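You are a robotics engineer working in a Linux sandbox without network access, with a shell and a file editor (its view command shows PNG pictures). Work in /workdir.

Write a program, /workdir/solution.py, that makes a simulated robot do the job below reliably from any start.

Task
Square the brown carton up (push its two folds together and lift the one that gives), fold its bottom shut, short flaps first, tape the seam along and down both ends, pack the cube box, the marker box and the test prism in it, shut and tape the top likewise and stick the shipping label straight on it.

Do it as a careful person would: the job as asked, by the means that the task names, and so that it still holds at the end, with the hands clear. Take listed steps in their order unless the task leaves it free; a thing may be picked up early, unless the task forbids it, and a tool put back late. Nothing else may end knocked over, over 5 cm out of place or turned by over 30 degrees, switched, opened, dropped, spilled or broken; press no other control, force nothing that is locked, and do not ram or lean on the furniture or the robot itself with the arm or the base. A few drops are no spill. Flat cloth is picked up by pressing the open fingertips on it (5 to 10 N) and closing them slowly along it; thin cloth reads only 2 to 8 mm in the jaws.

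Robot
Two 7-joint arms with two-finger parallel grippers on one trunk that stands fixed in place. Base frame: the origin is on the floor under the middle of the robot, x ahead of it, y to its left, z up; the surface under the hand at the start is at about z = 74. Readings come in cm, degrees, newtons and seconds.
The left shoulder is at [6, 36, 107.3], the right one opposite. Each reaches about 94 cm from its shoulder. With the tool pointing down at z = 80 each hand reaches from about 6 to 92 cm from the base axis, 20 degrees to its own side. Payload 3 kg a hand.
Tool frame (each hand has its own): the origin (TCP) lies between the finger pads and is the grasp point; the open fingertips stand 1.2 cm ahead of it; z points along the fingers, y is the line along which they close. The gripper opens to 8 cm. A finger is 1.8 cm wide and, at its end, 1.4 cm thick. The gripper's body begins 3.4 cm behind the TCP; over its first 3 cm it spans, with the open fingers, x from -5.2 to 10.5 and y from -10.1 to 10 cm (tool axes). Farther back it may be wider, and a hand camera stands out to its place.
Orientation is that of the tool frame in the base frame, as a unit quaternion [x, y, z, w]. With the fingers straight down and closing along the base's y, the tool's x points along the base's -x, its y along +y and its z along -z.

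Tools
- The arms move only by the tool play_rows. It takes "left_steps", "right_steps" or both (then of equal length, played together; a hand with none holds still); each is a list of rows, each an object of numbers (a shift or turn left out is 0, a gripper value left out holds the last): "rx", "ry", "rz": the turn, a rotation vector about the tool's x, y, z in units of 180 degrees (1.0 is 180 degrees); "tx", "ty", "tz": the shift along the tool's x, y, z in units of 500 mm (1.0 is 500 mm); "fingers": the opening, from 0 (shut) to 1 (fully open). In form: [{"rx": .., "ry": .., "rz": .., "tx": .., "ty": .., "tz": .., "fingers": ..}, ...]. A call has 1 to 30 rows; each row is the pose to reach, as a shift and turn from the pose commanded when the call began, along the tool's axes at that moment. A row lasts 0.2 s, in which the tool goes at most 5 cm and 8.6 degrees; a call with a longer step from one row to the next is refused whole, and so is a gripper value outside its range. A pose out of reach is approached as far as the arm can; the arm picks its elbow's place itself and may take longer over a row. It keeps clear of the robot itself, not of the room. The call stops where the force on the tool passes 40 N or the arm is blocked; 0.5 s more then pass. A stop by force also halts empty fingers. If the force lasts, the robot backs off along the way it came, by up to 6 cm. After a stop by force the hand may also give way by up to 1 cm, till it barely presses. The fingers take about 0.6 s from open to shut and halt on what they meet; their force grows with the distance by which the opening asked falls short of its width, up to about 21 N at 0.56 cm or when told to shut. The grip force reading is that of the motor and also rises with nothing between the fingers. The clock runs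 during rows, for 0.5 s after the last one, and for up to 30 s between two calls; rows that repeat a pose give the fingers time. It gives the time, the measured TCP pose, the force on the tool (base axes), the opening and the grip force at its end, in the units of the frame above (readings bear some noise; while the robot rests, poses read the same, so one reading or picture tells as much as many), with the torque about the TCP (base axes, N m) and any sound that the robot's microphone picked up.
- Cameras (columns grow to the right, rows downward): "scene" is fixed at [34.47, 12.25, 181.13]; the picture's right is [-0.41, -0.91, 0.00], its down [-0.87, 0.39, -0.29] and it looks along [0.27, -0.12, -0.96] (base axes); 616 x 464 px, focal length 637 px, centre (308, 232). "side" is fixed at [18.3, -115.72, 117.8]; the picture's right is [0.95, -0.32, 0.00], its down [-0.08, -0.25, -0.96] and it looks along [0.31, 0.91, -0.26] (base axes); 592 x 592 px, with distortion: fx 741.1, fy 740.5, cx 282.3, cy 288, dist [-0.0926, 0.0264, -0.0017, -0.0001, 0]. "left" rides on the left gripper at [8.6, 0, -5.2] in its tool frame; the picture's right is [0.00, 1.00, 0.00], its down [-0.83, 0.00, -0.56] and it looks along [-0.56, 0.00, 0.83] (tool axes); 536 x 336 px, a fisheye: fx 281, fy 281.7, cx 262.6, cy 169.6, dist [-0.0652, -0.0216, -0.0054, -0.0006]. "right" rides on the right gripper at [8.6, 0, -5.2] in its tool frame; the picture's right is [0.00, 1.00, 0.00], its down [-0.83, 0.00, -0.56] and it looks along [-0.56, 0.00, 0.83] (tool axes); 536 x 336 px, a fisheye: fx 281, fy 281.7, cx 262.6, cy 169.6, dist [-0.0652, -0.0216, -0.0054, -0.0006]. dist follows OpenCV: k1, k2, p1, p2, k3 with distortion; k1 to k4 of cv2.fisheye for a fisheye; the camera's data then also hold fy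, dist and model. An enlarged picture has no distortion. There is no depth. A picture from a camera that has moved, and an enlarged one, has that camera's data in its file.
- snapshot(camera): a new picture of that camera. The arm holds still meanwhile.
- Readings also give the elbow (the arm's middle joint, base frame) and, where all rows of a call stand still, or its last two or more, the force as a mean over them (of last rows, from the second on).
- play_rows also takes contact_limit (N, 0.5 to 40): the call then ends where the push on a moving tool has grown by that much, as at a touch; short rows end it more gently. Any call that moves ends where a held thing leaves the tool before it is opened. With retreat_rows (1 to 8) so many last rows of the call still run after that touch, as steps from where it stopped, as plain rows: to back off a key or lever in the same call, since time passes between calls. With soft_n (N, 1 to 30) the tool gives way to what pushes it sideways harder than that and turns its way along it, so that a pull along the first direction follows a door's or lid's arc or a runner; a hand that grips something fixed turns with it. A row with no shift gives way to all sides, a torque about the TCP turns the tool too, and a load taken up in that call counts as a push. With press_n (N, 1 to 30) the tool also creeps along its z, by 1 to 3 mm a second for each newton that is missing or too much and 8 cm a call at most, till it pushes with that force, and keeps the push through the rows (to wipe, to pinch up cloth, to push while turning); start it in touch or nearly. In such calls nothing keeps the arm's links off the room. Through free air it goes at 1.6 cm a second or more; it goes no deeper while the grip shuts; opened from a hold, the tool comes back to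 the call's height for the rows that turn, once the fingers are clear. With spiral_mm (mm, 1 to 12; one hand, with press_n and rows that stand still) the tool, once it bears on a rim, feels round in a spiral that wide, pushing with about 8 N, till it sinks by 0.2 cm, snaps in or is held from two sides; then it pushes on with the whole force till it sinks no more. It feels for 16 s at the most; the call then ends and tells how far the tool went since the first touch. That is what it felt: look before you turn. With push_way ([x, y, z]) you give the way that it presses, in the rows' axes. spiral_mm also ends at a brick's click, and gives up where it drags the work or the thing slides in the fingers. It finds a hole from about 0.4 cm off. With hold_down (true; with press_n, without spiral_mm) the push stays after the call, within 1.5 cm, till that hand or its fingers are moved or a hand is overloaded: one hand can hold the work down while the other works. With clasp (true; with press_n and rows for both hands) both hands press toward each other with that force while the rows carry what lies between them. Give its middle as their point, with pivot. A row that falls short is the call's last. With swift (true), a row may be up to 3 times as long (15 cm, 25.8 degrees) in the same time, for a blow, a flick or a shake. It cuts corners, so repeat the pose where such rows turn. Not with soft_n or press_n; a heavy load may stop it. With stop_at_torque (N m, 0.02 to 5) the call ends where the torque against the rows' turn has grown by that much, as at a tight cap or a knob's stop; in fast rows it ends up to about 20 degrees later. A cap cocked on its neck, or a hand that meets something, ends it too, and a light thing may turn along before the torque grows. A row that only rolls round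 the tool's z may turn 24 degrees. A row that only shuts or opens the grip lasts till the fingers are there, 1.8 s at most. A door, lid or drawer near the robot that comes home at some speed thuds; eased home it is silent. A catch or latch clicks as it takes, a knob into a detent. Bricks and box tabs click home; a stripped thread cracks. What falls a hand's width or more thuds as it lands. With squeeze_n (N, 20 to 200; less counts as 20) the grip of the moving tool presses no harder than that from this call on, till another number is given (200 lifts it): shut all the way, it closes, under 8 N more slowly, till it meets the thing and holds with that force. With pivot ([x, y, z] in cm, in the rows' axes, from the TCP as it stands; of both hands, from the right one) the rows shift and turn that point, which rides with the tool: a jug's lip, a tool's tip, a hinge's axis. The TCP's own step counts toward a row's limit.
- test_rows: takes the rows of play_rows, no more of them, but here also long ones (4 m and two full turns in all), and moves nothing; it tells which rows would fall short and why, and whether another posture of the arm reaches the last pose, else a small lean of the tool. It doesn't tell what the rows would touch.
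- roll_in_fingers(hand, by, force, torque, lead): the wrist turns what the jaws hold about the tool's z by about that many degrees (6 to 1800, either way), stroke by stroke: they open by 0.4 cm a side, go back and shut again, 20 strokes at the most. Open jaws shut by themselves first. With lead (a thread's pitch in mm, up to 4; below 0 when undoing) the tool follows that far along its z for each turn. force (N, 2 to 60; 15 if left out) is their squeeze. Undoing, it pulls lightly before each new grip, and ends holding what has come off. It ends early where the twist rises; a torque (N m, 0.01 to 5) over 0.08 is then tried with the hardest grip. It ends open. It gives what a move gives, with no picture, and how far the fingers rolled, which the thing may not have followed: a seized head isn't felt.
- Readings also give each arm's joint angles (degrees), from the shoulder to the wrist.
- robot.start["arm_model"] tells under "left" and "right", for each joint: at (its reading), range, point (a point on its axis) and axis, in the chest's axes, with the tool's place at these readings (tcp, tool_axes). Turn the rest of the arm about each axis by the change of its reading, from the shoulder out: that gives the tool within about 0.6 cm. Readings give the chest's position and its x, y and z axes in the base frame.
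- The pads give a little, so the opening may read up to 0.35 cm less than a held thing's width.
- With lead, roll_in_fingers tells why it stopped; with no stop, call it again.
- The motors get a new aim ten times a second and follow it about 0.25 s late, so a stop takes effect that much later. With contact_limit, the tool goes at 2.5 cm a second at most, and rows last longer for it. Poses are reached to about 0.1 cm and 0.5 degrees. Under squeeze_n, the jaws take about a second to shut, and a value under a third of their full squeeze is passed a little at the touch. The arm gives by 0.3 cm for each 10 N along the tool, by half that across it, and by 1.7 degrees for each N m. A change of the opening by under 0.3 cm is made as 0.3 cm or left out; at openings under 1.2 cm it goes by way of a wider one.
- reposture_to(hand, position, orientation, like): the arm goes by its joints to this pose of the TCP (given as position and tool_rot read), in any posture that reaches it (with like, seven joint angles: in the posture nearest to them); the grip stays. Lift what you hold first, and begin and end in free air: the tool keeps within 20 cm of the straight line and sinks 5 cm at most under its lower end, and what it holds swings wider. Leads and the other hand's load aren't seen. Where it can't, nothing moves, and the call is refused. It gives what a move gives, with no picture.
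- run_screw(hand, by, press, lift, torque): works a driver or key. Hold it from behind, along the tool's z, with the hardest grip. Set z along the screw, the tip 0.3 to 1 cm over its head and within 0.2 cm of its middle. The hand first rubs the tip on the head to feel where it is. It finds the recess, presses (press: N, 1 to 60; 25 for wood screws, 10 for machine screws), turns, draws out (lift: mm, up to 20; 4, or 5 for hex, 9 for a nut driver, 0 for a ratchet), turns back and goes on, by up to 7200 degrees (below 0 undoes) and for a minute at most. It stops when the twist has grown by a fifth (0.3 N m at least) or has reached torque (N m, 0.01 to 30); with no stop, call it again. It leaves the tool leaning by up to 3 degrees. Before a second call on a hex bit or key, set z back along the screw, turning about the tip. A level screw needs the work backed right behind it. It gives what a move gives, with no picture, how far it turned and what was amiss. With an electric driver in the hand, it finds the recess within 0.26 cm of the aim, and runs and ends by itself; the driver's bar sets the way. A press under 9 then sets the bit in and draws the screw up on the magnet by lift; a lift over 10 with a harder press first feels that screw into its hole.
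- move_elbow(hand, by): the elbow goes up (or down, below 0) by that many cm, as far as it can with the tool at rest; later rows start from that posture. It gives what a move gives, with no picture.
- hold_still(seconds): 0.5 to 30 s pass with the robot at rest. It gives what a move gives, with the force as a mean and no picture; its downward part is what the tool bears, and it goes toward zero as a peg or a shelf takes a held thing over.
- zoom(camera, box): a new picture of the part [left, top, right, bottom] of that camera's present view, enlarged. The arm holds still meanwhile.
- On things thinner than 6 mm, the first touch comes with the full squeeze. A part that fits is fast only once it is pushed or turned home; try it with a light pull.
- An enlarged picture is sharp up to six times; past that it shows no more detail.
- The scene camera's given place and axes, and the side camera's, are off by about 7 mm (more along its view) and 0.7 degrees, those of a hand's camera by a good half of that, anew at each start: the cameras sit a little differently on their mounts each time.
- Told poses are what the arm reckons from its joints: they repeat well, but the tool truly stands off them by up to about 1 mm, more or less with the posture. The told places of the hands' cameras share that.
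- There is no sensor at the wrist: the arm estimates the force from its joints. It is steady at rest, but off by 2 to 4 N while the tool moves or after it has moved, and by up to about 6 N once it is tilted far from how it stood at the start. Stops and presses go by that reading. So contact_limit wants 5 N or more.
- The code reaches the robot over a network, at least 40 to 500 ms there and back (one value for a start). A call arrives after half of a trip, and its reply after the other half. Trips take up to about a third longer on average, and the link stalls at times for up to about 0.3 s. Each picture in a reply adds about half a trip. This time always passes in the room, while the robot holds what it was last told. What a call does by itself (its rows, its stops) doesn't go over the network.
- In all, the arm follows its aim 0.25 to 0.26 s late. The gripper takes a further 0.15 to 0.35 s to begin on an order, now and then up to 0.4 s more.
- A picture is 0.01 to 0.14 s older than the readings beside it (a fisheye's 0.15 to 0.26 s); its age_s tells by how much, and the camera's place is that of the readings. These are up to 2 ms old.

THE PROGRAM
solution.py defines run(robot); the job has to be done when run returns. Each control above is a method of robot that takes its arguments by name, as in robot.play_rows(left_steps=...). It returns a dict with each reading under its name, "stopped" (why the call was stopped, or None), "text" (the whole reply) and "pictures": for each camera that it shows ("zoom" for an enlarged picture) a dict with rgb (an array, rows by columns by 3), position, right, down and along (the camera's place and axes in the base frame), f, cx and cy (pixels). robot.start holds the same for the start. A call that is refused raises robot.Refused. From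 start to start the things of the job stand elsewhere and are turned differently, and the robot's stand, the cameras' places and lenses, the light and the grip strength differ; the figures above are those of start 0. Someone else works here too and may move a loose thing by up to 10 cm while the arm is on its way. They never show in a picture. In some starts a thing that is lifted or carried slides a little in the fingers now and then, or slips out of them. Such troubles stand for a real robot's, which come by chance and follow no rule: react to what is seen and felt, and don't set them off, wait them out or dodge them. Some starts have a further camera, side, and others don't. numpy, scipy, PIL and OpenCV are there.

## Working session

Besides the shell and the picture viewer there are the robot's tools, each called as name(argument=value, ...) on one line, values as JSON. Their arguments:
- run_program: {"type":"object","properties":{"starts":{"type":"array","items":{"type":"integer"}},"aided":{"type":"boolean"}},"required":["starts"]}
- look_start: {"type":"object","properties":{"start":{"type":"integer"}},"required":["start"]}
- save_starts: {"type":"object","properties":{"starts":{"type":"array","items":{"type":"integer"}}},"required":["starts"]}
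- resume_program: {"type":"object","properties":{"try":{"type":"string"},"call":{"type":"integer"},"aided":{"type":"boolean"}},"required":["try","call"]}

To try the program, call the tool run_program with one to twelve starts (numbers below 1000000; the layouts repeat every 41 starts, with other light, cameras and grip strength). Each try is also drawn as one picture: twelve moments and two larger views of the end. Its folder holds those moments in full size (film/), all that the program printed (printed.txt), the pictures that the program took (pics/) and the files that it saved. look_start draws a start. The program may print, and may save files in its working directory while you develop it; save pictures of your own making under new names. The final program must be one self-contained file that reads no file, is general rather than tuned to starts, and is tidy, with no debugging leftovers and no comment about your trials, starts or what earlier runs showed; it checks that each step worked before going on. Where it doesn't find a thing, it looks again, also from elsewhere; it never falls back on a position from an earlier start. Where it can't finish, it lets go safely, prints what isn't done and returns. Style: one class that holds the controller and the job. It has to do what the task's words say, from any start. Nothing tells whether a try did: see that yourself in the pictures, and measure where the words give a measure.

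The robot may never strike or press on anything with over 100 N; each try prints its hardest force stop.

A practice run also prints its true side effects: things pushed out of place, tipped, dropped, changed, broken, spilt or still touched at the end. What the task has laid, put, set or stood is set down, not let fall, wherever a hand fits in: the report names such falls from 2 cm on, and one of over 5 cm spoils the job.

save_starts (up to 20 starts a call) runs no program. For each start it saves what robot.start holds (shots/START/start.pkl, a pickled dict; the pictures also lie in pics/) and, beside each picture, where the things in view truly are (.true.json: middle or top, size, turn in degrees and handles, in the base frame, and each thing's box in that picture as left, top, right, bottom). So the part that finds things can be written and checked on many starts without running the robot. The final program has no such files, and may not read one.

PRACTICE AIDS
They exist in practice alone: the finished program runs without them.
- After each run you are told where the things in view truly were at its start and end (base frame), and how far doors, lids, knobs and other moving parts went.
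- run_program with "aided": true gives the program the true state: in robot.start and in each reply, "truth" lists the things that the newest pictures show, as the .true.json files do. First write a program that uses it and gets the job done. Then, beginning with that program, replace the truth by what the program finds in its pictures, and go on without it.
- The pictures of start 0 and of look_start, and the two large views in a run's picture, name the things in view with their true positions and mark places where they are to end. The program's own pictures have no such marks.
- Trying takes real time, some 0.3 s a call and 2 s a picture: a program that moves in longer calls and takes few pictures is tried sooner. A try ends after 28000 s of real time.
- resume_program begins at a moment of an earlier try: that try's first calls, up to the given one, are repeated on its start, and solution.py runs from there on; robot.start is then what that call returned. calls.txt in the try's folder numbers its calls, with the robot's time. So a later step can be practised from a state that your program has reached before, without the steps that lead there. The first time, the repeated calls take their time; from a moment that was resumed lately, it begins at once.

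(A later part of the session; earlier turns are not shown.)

```bash
cd /workdir; ls; wc -l src/*
```

```text
__pycache__
aid.py
dev.py
dry.py
ex0.py
ex1.py
ex2.py
fl.py
gn.py
kp.py
ks.py
lay.py
lib.py
mk
mont.py
old
ortho.py
pics
plan.py
runs
shots
slow.py
solution.py
sq.py
src
start0
su.py
t1.py
tab.json
v
vt.py
   243 src/a_head.py
   239 src/b_vision.py
   284 src/c_robot.py
   337 src/d_look.py
   248 src/e_square.py
   148 src/f_fold.py
   197 src/g_tape.py
   104 src/h_pack.py
   103 src/i_label.py
    26 src/y_run.py
  1929 total
```

View /workdir/v/a.png

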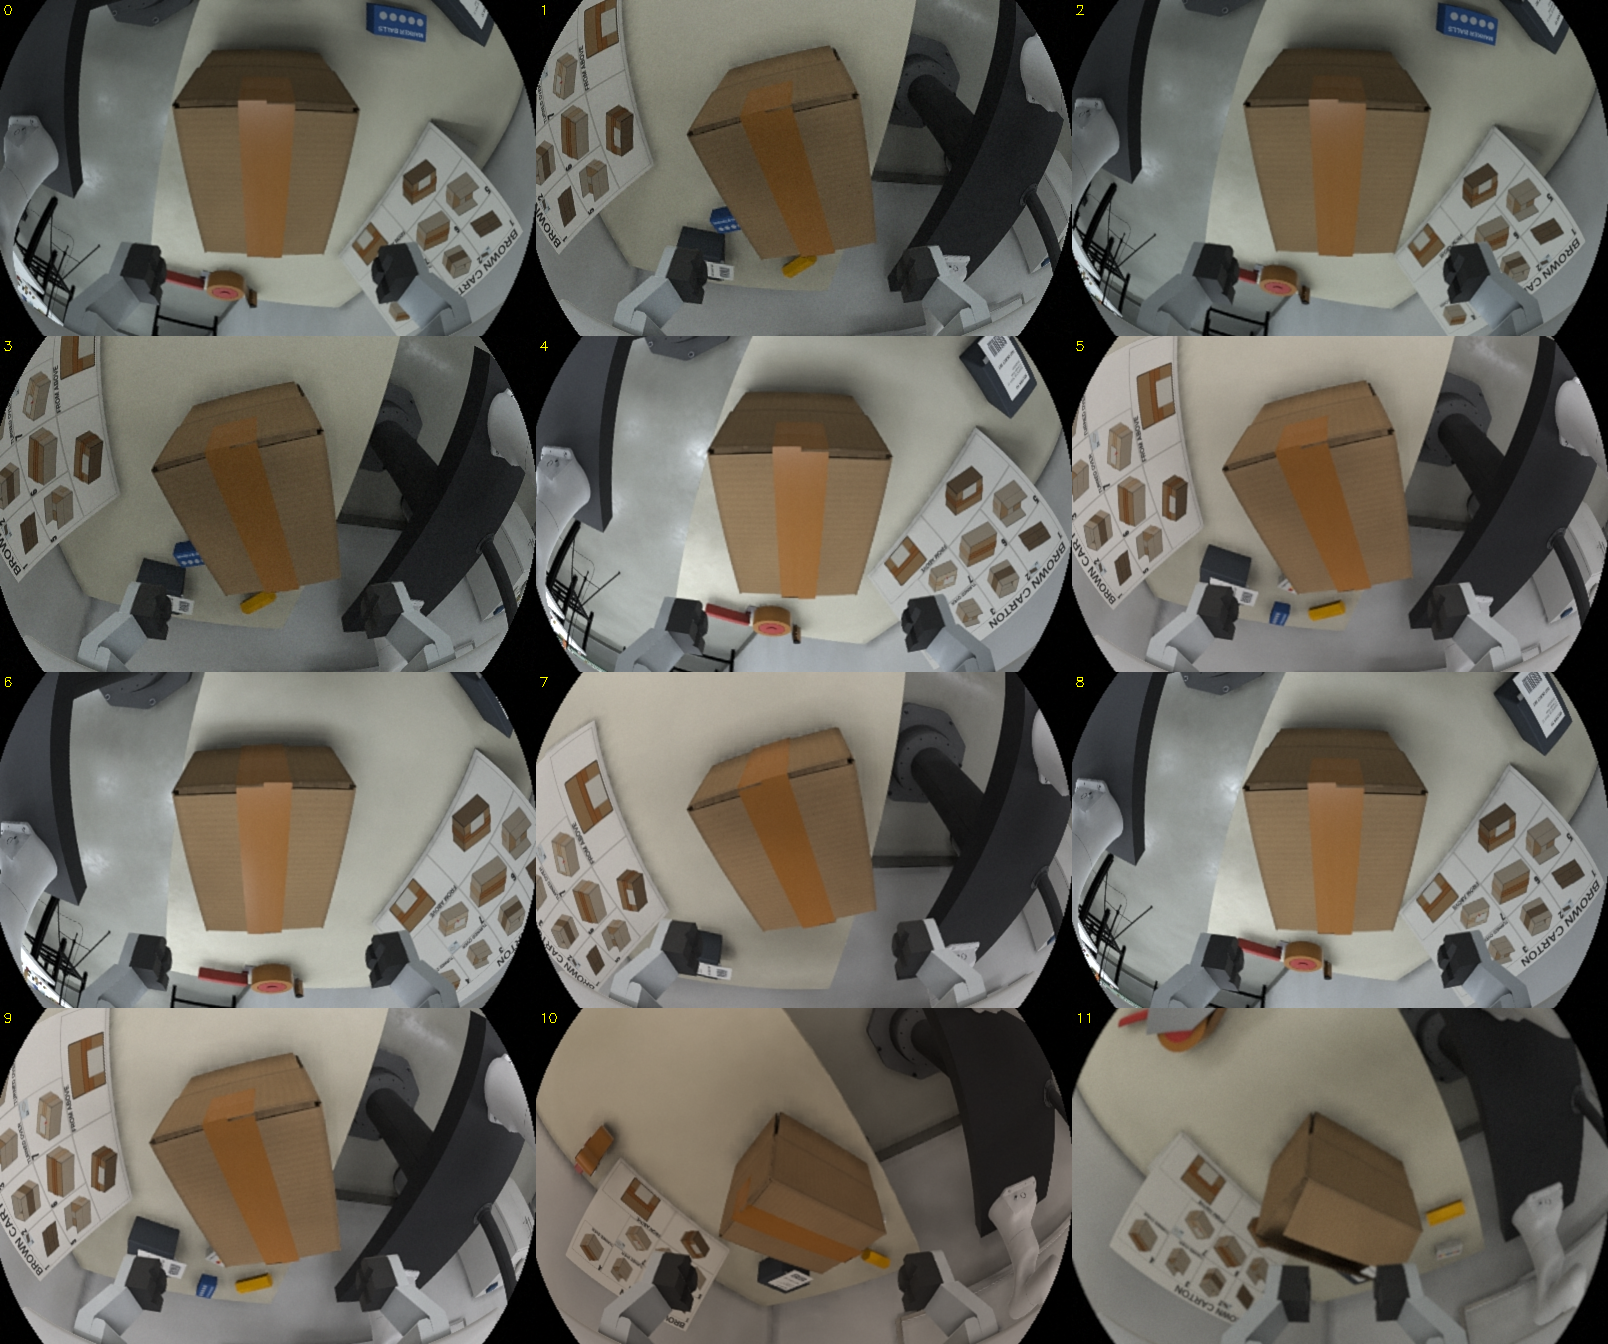

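```bash
cd /workdir; cat src/a_head.py src/c_robot.py
```

```text
"""Erect a carton, pack it, tape it shut and label it, with two arms and their hand cameras.

Lengths are in cm and angles in degrees, in the robot's base frame. A pose is (position, axes).
"""
import re
from types import SimpleNamespace

import cv2
import numpy as np
from scipy.spatial.transform import Rotation

X, Y, Z = np.eye(3)
HANDS = ("left", "right")
TABLE = 74.0
TIP = 1.2  # the fingertips stand this far ahead of the TCP

# The carton: inner length and width, height of its walls, width of its flaps, thickness of the card.
LENGTH, WIDTH, WALL, FLAP, SHORT_FLAP, CARD = 22.0, 16.0, 10.1, 8.0, 7.65, 0.35
LID = WALL + 2 * CARD  # height of the shut carton
STATION_YAW = -40.0  # heading of the seam while the carton is folded and packed
SQUEEZE = 0.5  # each hand aims this far into a wall that it clasps


class Stopped(RuntimeError):
    """A move did not go as it should; the step may be tried again."""


class Unseen(RuntimeError):
    """The pictures do not show what was looked for."""


# ---------------------------------------------------------------- geometry

def vec(*values):
    return np.array(values, float)


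def unit(v):
    return np.asarray(v, float) / np.linalg.norm(v)


def sin(angle):
    return np.sin(np.radians(angle))


def cos(angle):
    return np.cos(np.radians(angle))


def wrap(angle, period=360.0):
    return (angle + period / 2) % period - period / 2


def heading(v):
    return np.degrees(np.arctan2(v[1], v[0]))


def turn(axis, angle):
    return Rotation.from_rotvec(unit(axis) * np.radians(angle)).as_matrix()


def frame(z, x=None, y=None):
    """Axes with the given z, and with x or y as near as can be to the one given."""
    z = unit(z)
    x = unit(x - z * (x @ z)) if y is None else unit(np.cross(y, z))
    return np.column_stack([x, np.cross(z, x), z])


def leaning(side, lean):
    """Direction of fingers that point down from a hand which leans toward `side`."""
    return -Z * cos(lean) - side * sin(lean)


def shifted(pose, by):
    return (pose[0] + by, *pose[1:])


def angle_between(a, b):
    return np.degrees(np.arccos(np.clip((np.trace(a.T @ b) - 1) / 2, -1, 1)))


def blend(a, b, count):
    """`count` even steps from pose a to pose b."""
    twist = Rotation.from_matrix(a[1].T @ b[1]).as_rotvec()
    return [(a[0] + (b[0] - a[0]) * f, a[1] @ Rotation.from_rotvec(twist * f).as_matrix(), *b[2:])
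            for f in np.arange(1, count + 1) / count]


def in_steps(paths, step, swing):
    """Cut paths of equal length, whose poses are reached together, into short steps."""
    out = {hand: [path[0]] for hand, path in paths.items()}
    for i in range(1, len(next(iter(paths.values())))):
        need = max(max(np.linalg.norm(p[i][0] - p[i - 1][0]) / step, angle_between(p[i - 1][1], p[i][1]) / swing)
                   for p in paths.values())
        for hand, path in paths.items():
            out[hand] += blend(path[i - 1], path[i], max(1, int(np.ceil(need - 1e-3))))
    return out


def joined(*parts):
    """Moves of one hand or both, which follow each other, as a path of the same length for each hand."""
    paths = {hand: [next(part[hand][0] for part in parts if hand in part)]
             for hand in HANDS if any(hand in part for part in parts)}
    for part in parts:
        count = max(map(len, part.values()))
        for hand, path in paths.items():
            path += part.get(hand, [])
            path += path[-1:] * (count - len(part.get(hand, [])))
    return paths


def stretch(paths, first, last):
    return {hand: path[first:last] for hand, path in paths.items()}


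def block(middle, axes, size):
    """A cuboid, as an obstacle."""
    return np.asarray(middle, float), axes, np.asarray(size, float) / 2


def slab(points):
    """The cuboid with these eight corners, which come in the order that corners() gives."""
    edges = points[[4, 2, 1]] - points[0]
    return block(points.mean(0), frame(edges[2], x=edges[0]), np.linalg.norm(edges, axis=1))


def corners(box):
    signs = np.array([(i, j, k) for i in (-1, 1) for j in (-1, 1) for k in (-1, 1)])
    return box[0] + (signs * box[2]) @ box[1].T


def distance_to(points, box):
    d = np.abs((points - box[0]) @ box[1]) - box[2]
    return np.linalg.norm(np.maximum(d, 0), axis=-1) + np.minimum(d.max(-1), 0)


def place(x, y, yaw, **more):
    """Where a thing stands on the table."""
    axes = turn(Z, yaw)
    return SimpleNamespace(at=vec(x, y, TABLE), yaw=yaw, axes=axes, u=axes[:, 0], v=axes[:, 1], **more)


# ---------------------------------------------------------------- kinematics

# Spheres (place in the tool frame, radius) that cover the hand; the last eight stand for what it holds.
HAND_BALLS = [((0, 0, -13), 4.5), ((0, -6, -12.5), 3), ((0, -7.3, -6.7), 3.4), ((0, -2.5, -6.7), 3.4),
              ((0, 2.5, -6.7), 3.4), ((0, 7.3, -6.7), 3.4), ((9.3, 0, -6.3), 1.9), ((5.5, 0, -8), 1.2),
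              ((-3.6, 0, -6.2), 2.1), ((0, -3.6, -1), 2.2), ((0, 3.6, -1), 2.2)] + [((0, 0, -1), 2)] * 8
LINK_BALLS = 18


def arm_model(data, origin, axes):
    """Joint axes of one arm in the base frame, and spheres that cover its links."""
    point = np.array(data["point"]) @ axes + origin
    axis = np.array([unit(a) for a in data["axis"]]) @ axes
    tcp = np.array(data["tcp"]) @ axes + origin
    tool = Rotation.from_matrix((np.array(data["tool_axes"]) @ axes).T).as_matrix()
    fore, bulge = axis[4] * np.sign(axis[4] @ (point[4] - point[3])), -axis[5]
    balls = [(1, point[1] + 5.5 * axis[1], 6.5), (1, point[1] - 5.5 * axis[1], 6.5), (1, (point[1] + point[2]) / 2, 6),
             (2, point[2], 6), (2, point[3] + 5.5 * axis[3], 6.2), (3, point[3] - 5.5 * axis[3], 6.2),
             (3, point[4] - 36 * fore, 6), (4, point[4] - 27 * fore, 6), (4, point[4] - 19 * fore + 3 * bulge, 5.5),
             (4, point[4] - 10 * fore + 8 * bulge, 4), (4, point[4] + 8.5 * bulge, 5.3), (5, point[4], 5.4),
             (5, tcp - 24.5 * tool[:, 2], 5), (5, tcp - 18.5 * tool[:, 2], 5), (4, point[4] + 4.3 * bulge, 5.4)]
    balls += [(3, point[3] + share * (point[4] - point[3]), 6.5) for share in (0.35, 0.55, 0.75)]
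    balls += [(6, tcp + tool @ at, radius) for at, radius in HAND_BALLS]
    link, ball, radius = map(np.array, zip(*balls))
    return SimpleNamespace(zero=np.array(data["at"]), limits=np.array(data["range"]), point=point, axis=axis,
                           skew=np.array([np.cross(np.eye(3), a) for a in axis]), tcp=tcp, tool=tool,
                           link=link, ball=ball, radius=radius.astype(float))


def chain(arm, q):
    """Turn and shift of each link, for many postures at once."""
    a = np.radians(q - arm.zero)[:, :, None, None]
    own = np.eye(3) + np.sin(a) * arm.skew + (1 - np.cos(a)) * (arm.skew @ arm.skew)
    offset = arm.point - (own @ arm.point[:, :, None])[..., 0]
    axes, shift = own.copy(), offset.copy()
    for i in range(1, 7):
        shift[:, i] = shift[:, i - 1] + (axes[:, i - 1] @ offset[:, i, :, None])[..., 0]
        axes[:, i] = axes[:, i - 1] @ own[:, i]
    return axes, shift


def tool_pose(arm, q):
    axes, shift = chain(arm, q[None])
    return axes[0, 6] @ arm.tcp + shift[0, 6], axes[0, 6] @ arm.tool


def arm_balls(arm, q):
    axes, shift = chain(arm, q.reshape(-1, 7))
    balls = (axes[:, arm.link] @ arm.ball[:, :, None])[..., 0] + shift[:, arm.link]
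    return balls.reshape(*q.shape[:-1], -1, 3)


def solve(arm, q, pose, rounds=3):
    """Least joint motions that take the postures q to the pose, and how far each falls short."""
    for _ in range(rounds):
        axes, shift = chain(arm, q)
        tcp = axes[:, 6] @ arm.tcp + shift[:, 6]
        point, axis = (axes @ arm.point[:, :, None])[..., 0] + shift, (axes @ arm.axis[:, :, None])[..., 0]
        twist = Rotation.from_matrix(pose[1] @ (axes[:, 6] @ arm.tool).transpose(0, 2, 1)).as_rotvec()
        error = np.hstack([(pose[0] - tcp) / 30, twist])
        size = np.linalg.norm(error, axis=1)
        error *= np.minimum(1, 0.4 / (size + 1e-9))[:, None]
        jac = np.concatenate([np.cross(axis, tcp[:, None] - point) / 30, axis], 2)
        change = jac @ np.linalg.solve(jac.transpose(0, 2, 1) @ jac + 1e-3 * np.eye(6), error[..., None])
        q = np.clip(q + np.degrees(change[..., 0]), *arm.limits.T)
    return q, size * 30


def postures(arm, pose, near):
    """Distinct postures that reach the pose."""
    random = np.random.default_rng(0)
    q = arm.limits.mean(1) + random.uniform(-0.45, 0.45, (300, 7)) * np.ptp(arm.limits, axis=1)
    q[:, 3] = random.uniform(70, 150, len(q))
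    q[:40] = near + random.normal(0, 1, (40, 7)) * np.linspace(0, 40, 40)[:, None]
    q, short = solve(arm, q, pose, 30)
    q = q[short < 0.05]
    return q[np.sort(np.unique(np.round(q / 11), axis=0, return_index=True)[1])]


def follow(arm, q, poses):
    """How the postures q go along the poses, and how far each falls short at worst."""
    trace, worst = [], np.zeros(len(q))
    for pose in poses:
        q, short = solve(arm, q, pose)
        trace.append(q)
        worst = np.maximum(worst, short)
    return np.array(trace), worst


def ball_gap(a, a_radius, b, b_radius):
    """Gaps between two sets of spheres, pair by pair."""
    squared = (a * a).sum(-1)[..., None] + (b * b).sum(-1)[..., None, :] - 2 * a @ np.swapaxes(b, -1, -2)
    return np.sqrt(np.maximum(squared, 0)) - a_radius[:, None] - b_radius


def hand_gap(poses, boxes):
    """Least gap between a hand at these poses and the boxes."""
    at, radius = map(np.array, zip(*HAND_BALLS[:9], HAND_BALLS[-1]))
    balls = np.array([pose[0] + at @ pose[1].T for pose in poses])
    return min((distance_to(balls, box) - radius).min() for box in boxes)


def other(hand):
    return HANDS[hand == "left"]


class CartonJob:
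    """The controller of both arms, and the job."""

    def __init__(self, robot):
        self.robot, self.now = robot, robot.start
        origin, axes = np.array(self.now["chest position"]), np.array(self.now["chest axes"])
        self.arm = {hand: arm_model(self.now["arm_model"][hand], origin, axes) for hand in HANDS}
        self.aim = {hand: self.pose(hand) for hand in HANDS}
        self.camera = {hand: self.camera_of(hand, self.now["pictures"][hand]) for hand in HANDS}
        self.columns = [block(arm.point[0] - 15 * Z, np.eye(3), (16, 16, 44)) for arm in self.arm.values()]
        self.columns.append(block(origin - 20 * X, np.eye(3), (12, 12, 200)))
        self.things = {}
        self.near_edge, self.right_end, self.left_end = 20.0, -90.0, 70.0
        self.gun = self.gun_home = self.carton = self.label = self.leaflet = self.station = self.lying_place = None
        self.items, self.sounds = {}, []
        self.held = dict.fromkeys(HANDS)
        self.lower, self.gun_grip, self.gun_way, self.label_side = OPEN, GUN_GRIP, None, 1

    # ------------------------------------------------------------ readings and plain moves

    def call(self, control, **arguments):
        reply = getattr(self.robot, control)(**arguments)
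        if "left_position" in reply:
            self.now = reply
        self.sounds += re.findall(r"\w+", " ".join(re.findall(r"heard: (.*)", reply["text"])))
        for hand in HANDS:
            emptied = self.held[hand] != "label" and self.opening(hand) < 1
            told = "the held thing left" in reply["text"] and f"({other(hand)} hand)" not in reply["text"]
            if self.held[hand] and (emptied or told):
                name = self.held[hand]
                self.carry(hand)
                self.aim = {each: self.pose(each) for each in HANDS}
                raise Stopped(f"the {name} slipped out of the hand")
        return reply

    def pose(self, hand):
        return vec(*self.now[hand + "_position"]), Rotation.from_quat(self.now[hand + "_tool_rot"]).as_matrix()

    def joints(self, hand):
        return vec(*self.now[hand + "_joint angles"])

    def force(self, hand):
        return vec(*self.now.get(hand + "_mean force", self.now[hand + "_force"]))

    def opening(self, hand):
        return self.now[hand + "_grip_width"]

    def wait(self, seconds):
        self.call("hold_still", seconds=seconds)

    def try_move(self, step=3.5, swing=7.5, rest=2, options=None, **paths):
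        """Take the hands through poses, each with an opening or not; gives the reason if they stopped."""
        count = max(len(path) for path in paths.values())
        paths = {hand: [self.aim[hand], *path] + [path[-1]] * (count - len(path)) for hand, path in paths.items()}
        rows = {hand: path[1:] + path[-1:] * rest for hand, path in in_steps(paths, step, swing).items()}
        while any(rows.values()):
            size = min(next((i for i, row in enumerate(path[:30]) if angle_between(self.aim[hand][1], row[1]) > 160),
                            min(len(path), 30)) for hand, path in rows.items())
            steps = {hand + "_steps": [self.row(hand, *row) for row in path[:size]] for hand, path in rows.items()}
            try:
                reply = self.call("play_rows", **steps, **(options or {}))
            except self.robot.Refused as refusal:
                return str(refusal)
            trouble = reply["stopped"] or ("a pose is out of reach" if "out of reach" in reply["text"] else None)
            if trouble:
                self.aim.update({hand: self.pose(hand) for hand in (HANDS if reply["stopped"] else rows)})
                brushed = re.search(r"row (\d+) \(\w+ hand\): the held thing left", trouble)
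                if not brushed:
                    return trouble
                size = int(brushed[1])
            else:
                self.aim.update({hand: path[size - 1][:2] for hand, path in rows.items()})
            rows = {hand: path[size:] for hand, path in rows.items()}
        return None

    def move(self, **arguments):
        trouble = self.try_move(**arguments)
        if trouble:
            raise Stopped(f"a move was stopped ({trouble})")

    def attempt(self, action, *arguments, **named):
        """Do an action; if it is stopped, take the hands clear. Tells whether it ran to its end."""
        try:
            action(*arguments, **named)
        except Stopped:
            self.back_off()
            return False
        return True

    def back_off(self):
        """Draw the hands back along their fingers, and up."""
        for hand in HANDS[::-1]:
            position, axes = self.aim[hand]
            if self.held[hand] is None and self.now[hand + "_gripper_force"] > 5:
                self.try_move(**{hand: [(position, axes, min(self.opening(hand) + 2.5, 8))]})
            back, clear = position - 3 * axes[:, 2], TABLE + (38 if self.held[hand] == "tape gun" else 27)
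            if position[2] < clear:
                self.try_move(step=1.5, **{hand: [(back, axes), (back + Z * max(clear - back[2], 0), axes)]})

    def row(self, hand, position, axes, opening=None):
        start, start_axes = self.aim[hand]
        shift = start_axes.T @ (position - start) / 50
        twist = Rotation.from_matrix(start_axes.T @ axes).as_rotvec() / np.pi
        row = dict(zip(("tx", "ty", "tz", "rx", "ry", "rz"), map(float, (*shift, *twist))))
        return row if opening is None else {**row, "fingers": float(opening) / 8}

    def grip(self, **openings):
        self.move(**{hand: [(*self.aim[hand], opening)] for hand, opening in openings.items()})

    def withdraw(self, step=2.5, **shifts):
        self.move(step=step, rest=0, **{hand: [shifted(self.aim[hand], by)] for hand, by in shifts.items()})

    # ------------------------------------------------------------ choosing postures and getting there

    def boxes(self, *without):
        return [box for name, boxes in self.things.items() if name not in without for box in boxes]

    def room_gap(self, hand, q, count=None, past_other=False):
        """Least gap to the room of the first `count` spheres of the arm, for each posture."""
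        arm = self.arm[hand]
        balls, radius = arm_balls(arm, q)[..., :count, :], arm.radius[:count]
        gap = np.minimum(self.left_end + 8 - balls[..., 1], balls[..., 2] - TABLE)
        for box in self.boxes():
            gap = np.minimum(gap, distance_to(balls, box))
        for i, column in enumerate(self.columns):
            first = 7 if i == HANDS.index(hand) else 0
            gap[..., first:] = np.minimum(gap[..., first:], distance_to(balls[..., first:, :], column))
        gap = np.minimum((gap - radius).min(-1), (arm.limits[3, 1] - 8 - q[..., 3]) / 2)
        if count is None:
            own = ball_gap(balls[..., LINK_BALLS + 2:, :], radius[LINK_BALLS + 2:], balls[..., :8, :], radius[:8])
            gap = np.minimum(gap, 2 + own.min((-1, -2)))
        if count is None and self.held[hand] == "tape gun":
            roller_axis = chain(arm, q.reshape(-1, 7))[0][:, 6] @ arm.tool @ self.gun_grip[1][2]
            gap = np.minimum(gap, 11 - 20 * np.abs(roller_axis[:, 2]).reshape(gap.shape))
        if past_other:
            second = self.arm[other(hand)]
            fixed = arm_balls(second, self.joints(other(hand)))
            gap = np.minimum(gap, ball_gap(balls, radius, fixed, second.radius).min((-1, -2)) - 1.5)
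        return gap

    def ways(self, hand, poses, start=None):
        """The best joint traces along the poses, and their costs."""
        arm, now = self.arm[hand], self.joints(hand)
        q = postures(arm, poses[0], now) if start is None else start[None]
        if not len(q):
            return np.tile(now, (len(poses), 1, 1)), vec(1e4)
        trace, short = follow(arm, q, poses)
        margin = np.minimum(trace - arm.limits[:, 0], arm.limits[:, 1] - trace).min((0, 2))
        speed = np.abs(np.diff(trace, axis=0, prepend=trace[:1])).max((0, 2))
        gap = self.room_gap(hand, trace, LINK_BALLS).min(0)
        cost = (np.maximum(4 - gap, 0) ** 2 + np.maximum(4 - margin / 5, 0) ** 2 + np.maximum(speed / 5 - 3, 0) ** 2
                + 100 * np.maximum(short - 0.3, 0) + np.abs(q - now) @ (1, 1, 1, 0.5, 0.6, 0.5, 0.3) / 150)
        best = np.argsort(cost)[:20]
        return trace[:, best], cost[best]

    def plan(self, keep=(), **paths):
        """The cost of the best postures from which the hands can follow the paths, and those postures.

        Hands named in `keep` begin in the posture that they have.
        """
        count = max(len(path) for path in paths.values())
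        poses = in_steps({hand: list(path) + [path[-1]] * (count - len(path)) for hand, path in paths.items()}, 4.5, 9)
        found = {hand: self.ways(hand, path, self.joints(hand) if hand in keep else None) for hand, path in poses.items()}
        if len(found) == 1:
            (hand, (trace, cost)), = found.items()
            return cost[0], {hand: trace[:, 0]}
        (left, left_cost), (right, right_cost) = found["left"], found["right"]
        some = np.linspace(0, len(left) - 1, min(len(left), 40)).astype(int)
        gap = ball_gap(arm_balls(self.arm["left"], left[some])[:, :, None], self.arm["left"].radius,
                       arm_balls(self.arm["right"], right[some])[:, None], self.arm["right"].radius)
        gap[..., LINK_BALLS:, LINK_BALLS:] = 99
        cost = left_cost[:, None] + right_cost + np.maximum(5 - gap.min((0, 3, 4)), 0) ** 2
        i, j = np.unravel_index(cost.argmin(), cost.shape)
        return cost[i, j], {"left": left[:, i], "right": right[:, j]}

    def prepare(self, *choices, keep=()):
        """Bring the hands to the start of the best of these sets of paths; gives its number."""
        plans = [self.plan(keep, **paths) for paths in choices]
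        best = int(np.argmin([cost for cost, _ in plans]))
        cost, traces = plans[best]
        if cost > 60:
            raise RuntimeError("the arms have no posture for the next move")
        goals = {hand: trace[0] for hand, trace in traces.items() if hand not in keep}
        if len(traces) == 1:
            (hand, trace), = traces.items()
            if self.room_gap(hand, trace, past_other=True).min() < min(3, self.room_gap(hand, trace).min()):
                self.retire(other(hand))
        self.travel(**goals)
        for hand in goals:
            self.aim[hand] = self.pose(hand)
        return best

    def route(self, hand, goal, seed=0):
        """Postures by way of which the arm gets to the goal clear of everything, or None."""
        arm, start, random = self.arm[hand], self.joints(hand), np.random.default_rng(seed)
        ends = self.room_gap(hand, np.array([start, goal]), past_other=True)
        if ends[1] < min(0.5, self.room_gap(hand, goal[None])[0]):
            return None
        knots = np.linspace(start, goal, 4)[None]
        for scatter in (0, 25, 15, 40, 15, 8)[seed > 0:]:
            knots = np.repeat(knots, 100 if scatter else 1, 0)
            knots[1:, 1:3] += scatter * (random.normal(size=(len(knots) - 1, 2, 7)) * 0.6
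                                         + random.normal(size=(len(knots) - 1, 1, 7)) * 0.8) * vec(1, 0.7, 1, 0.7, 1, 1, 1)
            knots[:, 1:3] = np.clip(knots[:, 1:3], arm.limits[:, 0] + 5, arm.limits[:, 1] - 5)
            q = np.concatenate([np.linspace(knots[:, i], knots[:, i + 1], 9, axis=1) for i in range(3)], 1)
            way = np.cumsum(np.abs(np.diff(q, axis=1, prepend=q[:, :1])).max(2), 1)
            wanted = np.minimum(3.5, np.minimum(ends[0] + way / 20, ends[1] + (way[:, -1:] - way) / 20))
            lack = np.maximum(wanted - self.room_gap(hand, q, past_other=True), 0).max(1)
            lack[0] += seed > 0 and scatter == 25
            best = np.argmin(lack * 100 + way[:, -1])
            knots = knots[best:best + 1]
            if lack[best] < 0.5:
                return knots[0] if scatter else knots[0, ::3]
        return knots[0] if lack[best] < 2 else None

    def travel(self, **goals):
        """Bring the arms into these postures, one after the other; an arm that is in the way makes room first."""
        for order in (list(goals), list(goals)[::-1]):
            if all(self.go_round(hand, goals[hand]) for hand in order):
                return
        for order in (list(goals), list(goals)[::-1]):
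            self.retire(other(order[0]))
            if all(self.go_round(hand, goals[hand]) for hand in order):
                return
        raise RuntimeError("an arm finds no clear way")

    def go_round(self, hand, goal):
        """Take the arm to the posture by a clear route, if it has one that the robot accepts."""
        for seed in range(5):
            knots = self.route(hand, goal, seed)
            if knots is None:
                return False
            try:
                for a, b in zip(knots, knots[1:]):
                    self.swing(hand, a, b)
            except self.robot.Refused:
                continue
            return True
        return False

    def swing(self, hand, a, b):
        """Go by the joints from posture a to b, in legs that keep near a straight line."""
        arm = self.arm[hand]
        points = [tool_pose(arm, q)[0] for q in (a, (a + b) / 2, b)]
        bow = np.linalg.norm(points[1] - (points[0] + points[2]) / 2)
        if bow > 6 or points[1][2] < min(points[0][2], points[2][2]) - 2 or np.abs(b - a)[:6].max() > 80:
            self.swing(hand, a, (a + b) / 2)
            self.swing(hand, (a + b) / 2, b)
        elif np.abs(b - self.joints(hand)).max() > 0.7:
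            position, axes = tool_pose(arm, b)
            reply = self.call("reposture_to", hand=hand, position=position.tolist(), like=b.tolist(),
                              orientation=Rotation.from_matrix(axes).as_quat().tolist())
            self.aim[hand] = self.pose(hand)
            if reply["stopped"]:
                raise Stopped(f"an arm was stopped on its way ({reply['stopped']})")

    def lookout(self, hand, target):
        """A pose, out of the other hand's way, whose camera looks at the target."""
        side = unit(vec(-16, 26 if hand == "left" else -26, 0))
        return vec(*target[:2], TABLE + 41) + side * 27, frame(leaning(side, 8), x=side)

    def lookout_posture(self, hand, target):
        arm = self.arm[hand]
        q = postures(arm, self.lookout(hand, target), arm.zero)
        cost = np.abs(q - arm.zero) @ (1, 1, 1, 0.5, 1, 0.5, 0.3) + 20 * np.maximum(4 - self.room_gap(hand, q), 0) ** 2
        return q[cost.argmin()]

    def retire(self, hand):
        if not self.go_round(hand, self.lookout_posture(hand, self.station.at)):
            raise RuntimeError(f"the {hand} arm finds no way back")

    def carry(self, hand, name=None, balls=()):
        """Note what the hand holds, with spheres (place in the tool frame, radius) that cover it."""
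        arm = self.arm[hand]
        self.held[hand] = name
        for i, (at, radius) in enumerate((list(balls) + HAND_BALLS[-8:])[:8]):
            arm.ball[i - 8], arm.radius[i - 8] = arm.tcp + arm.tool @ at, radius
        self.things.pop(name, None)
```

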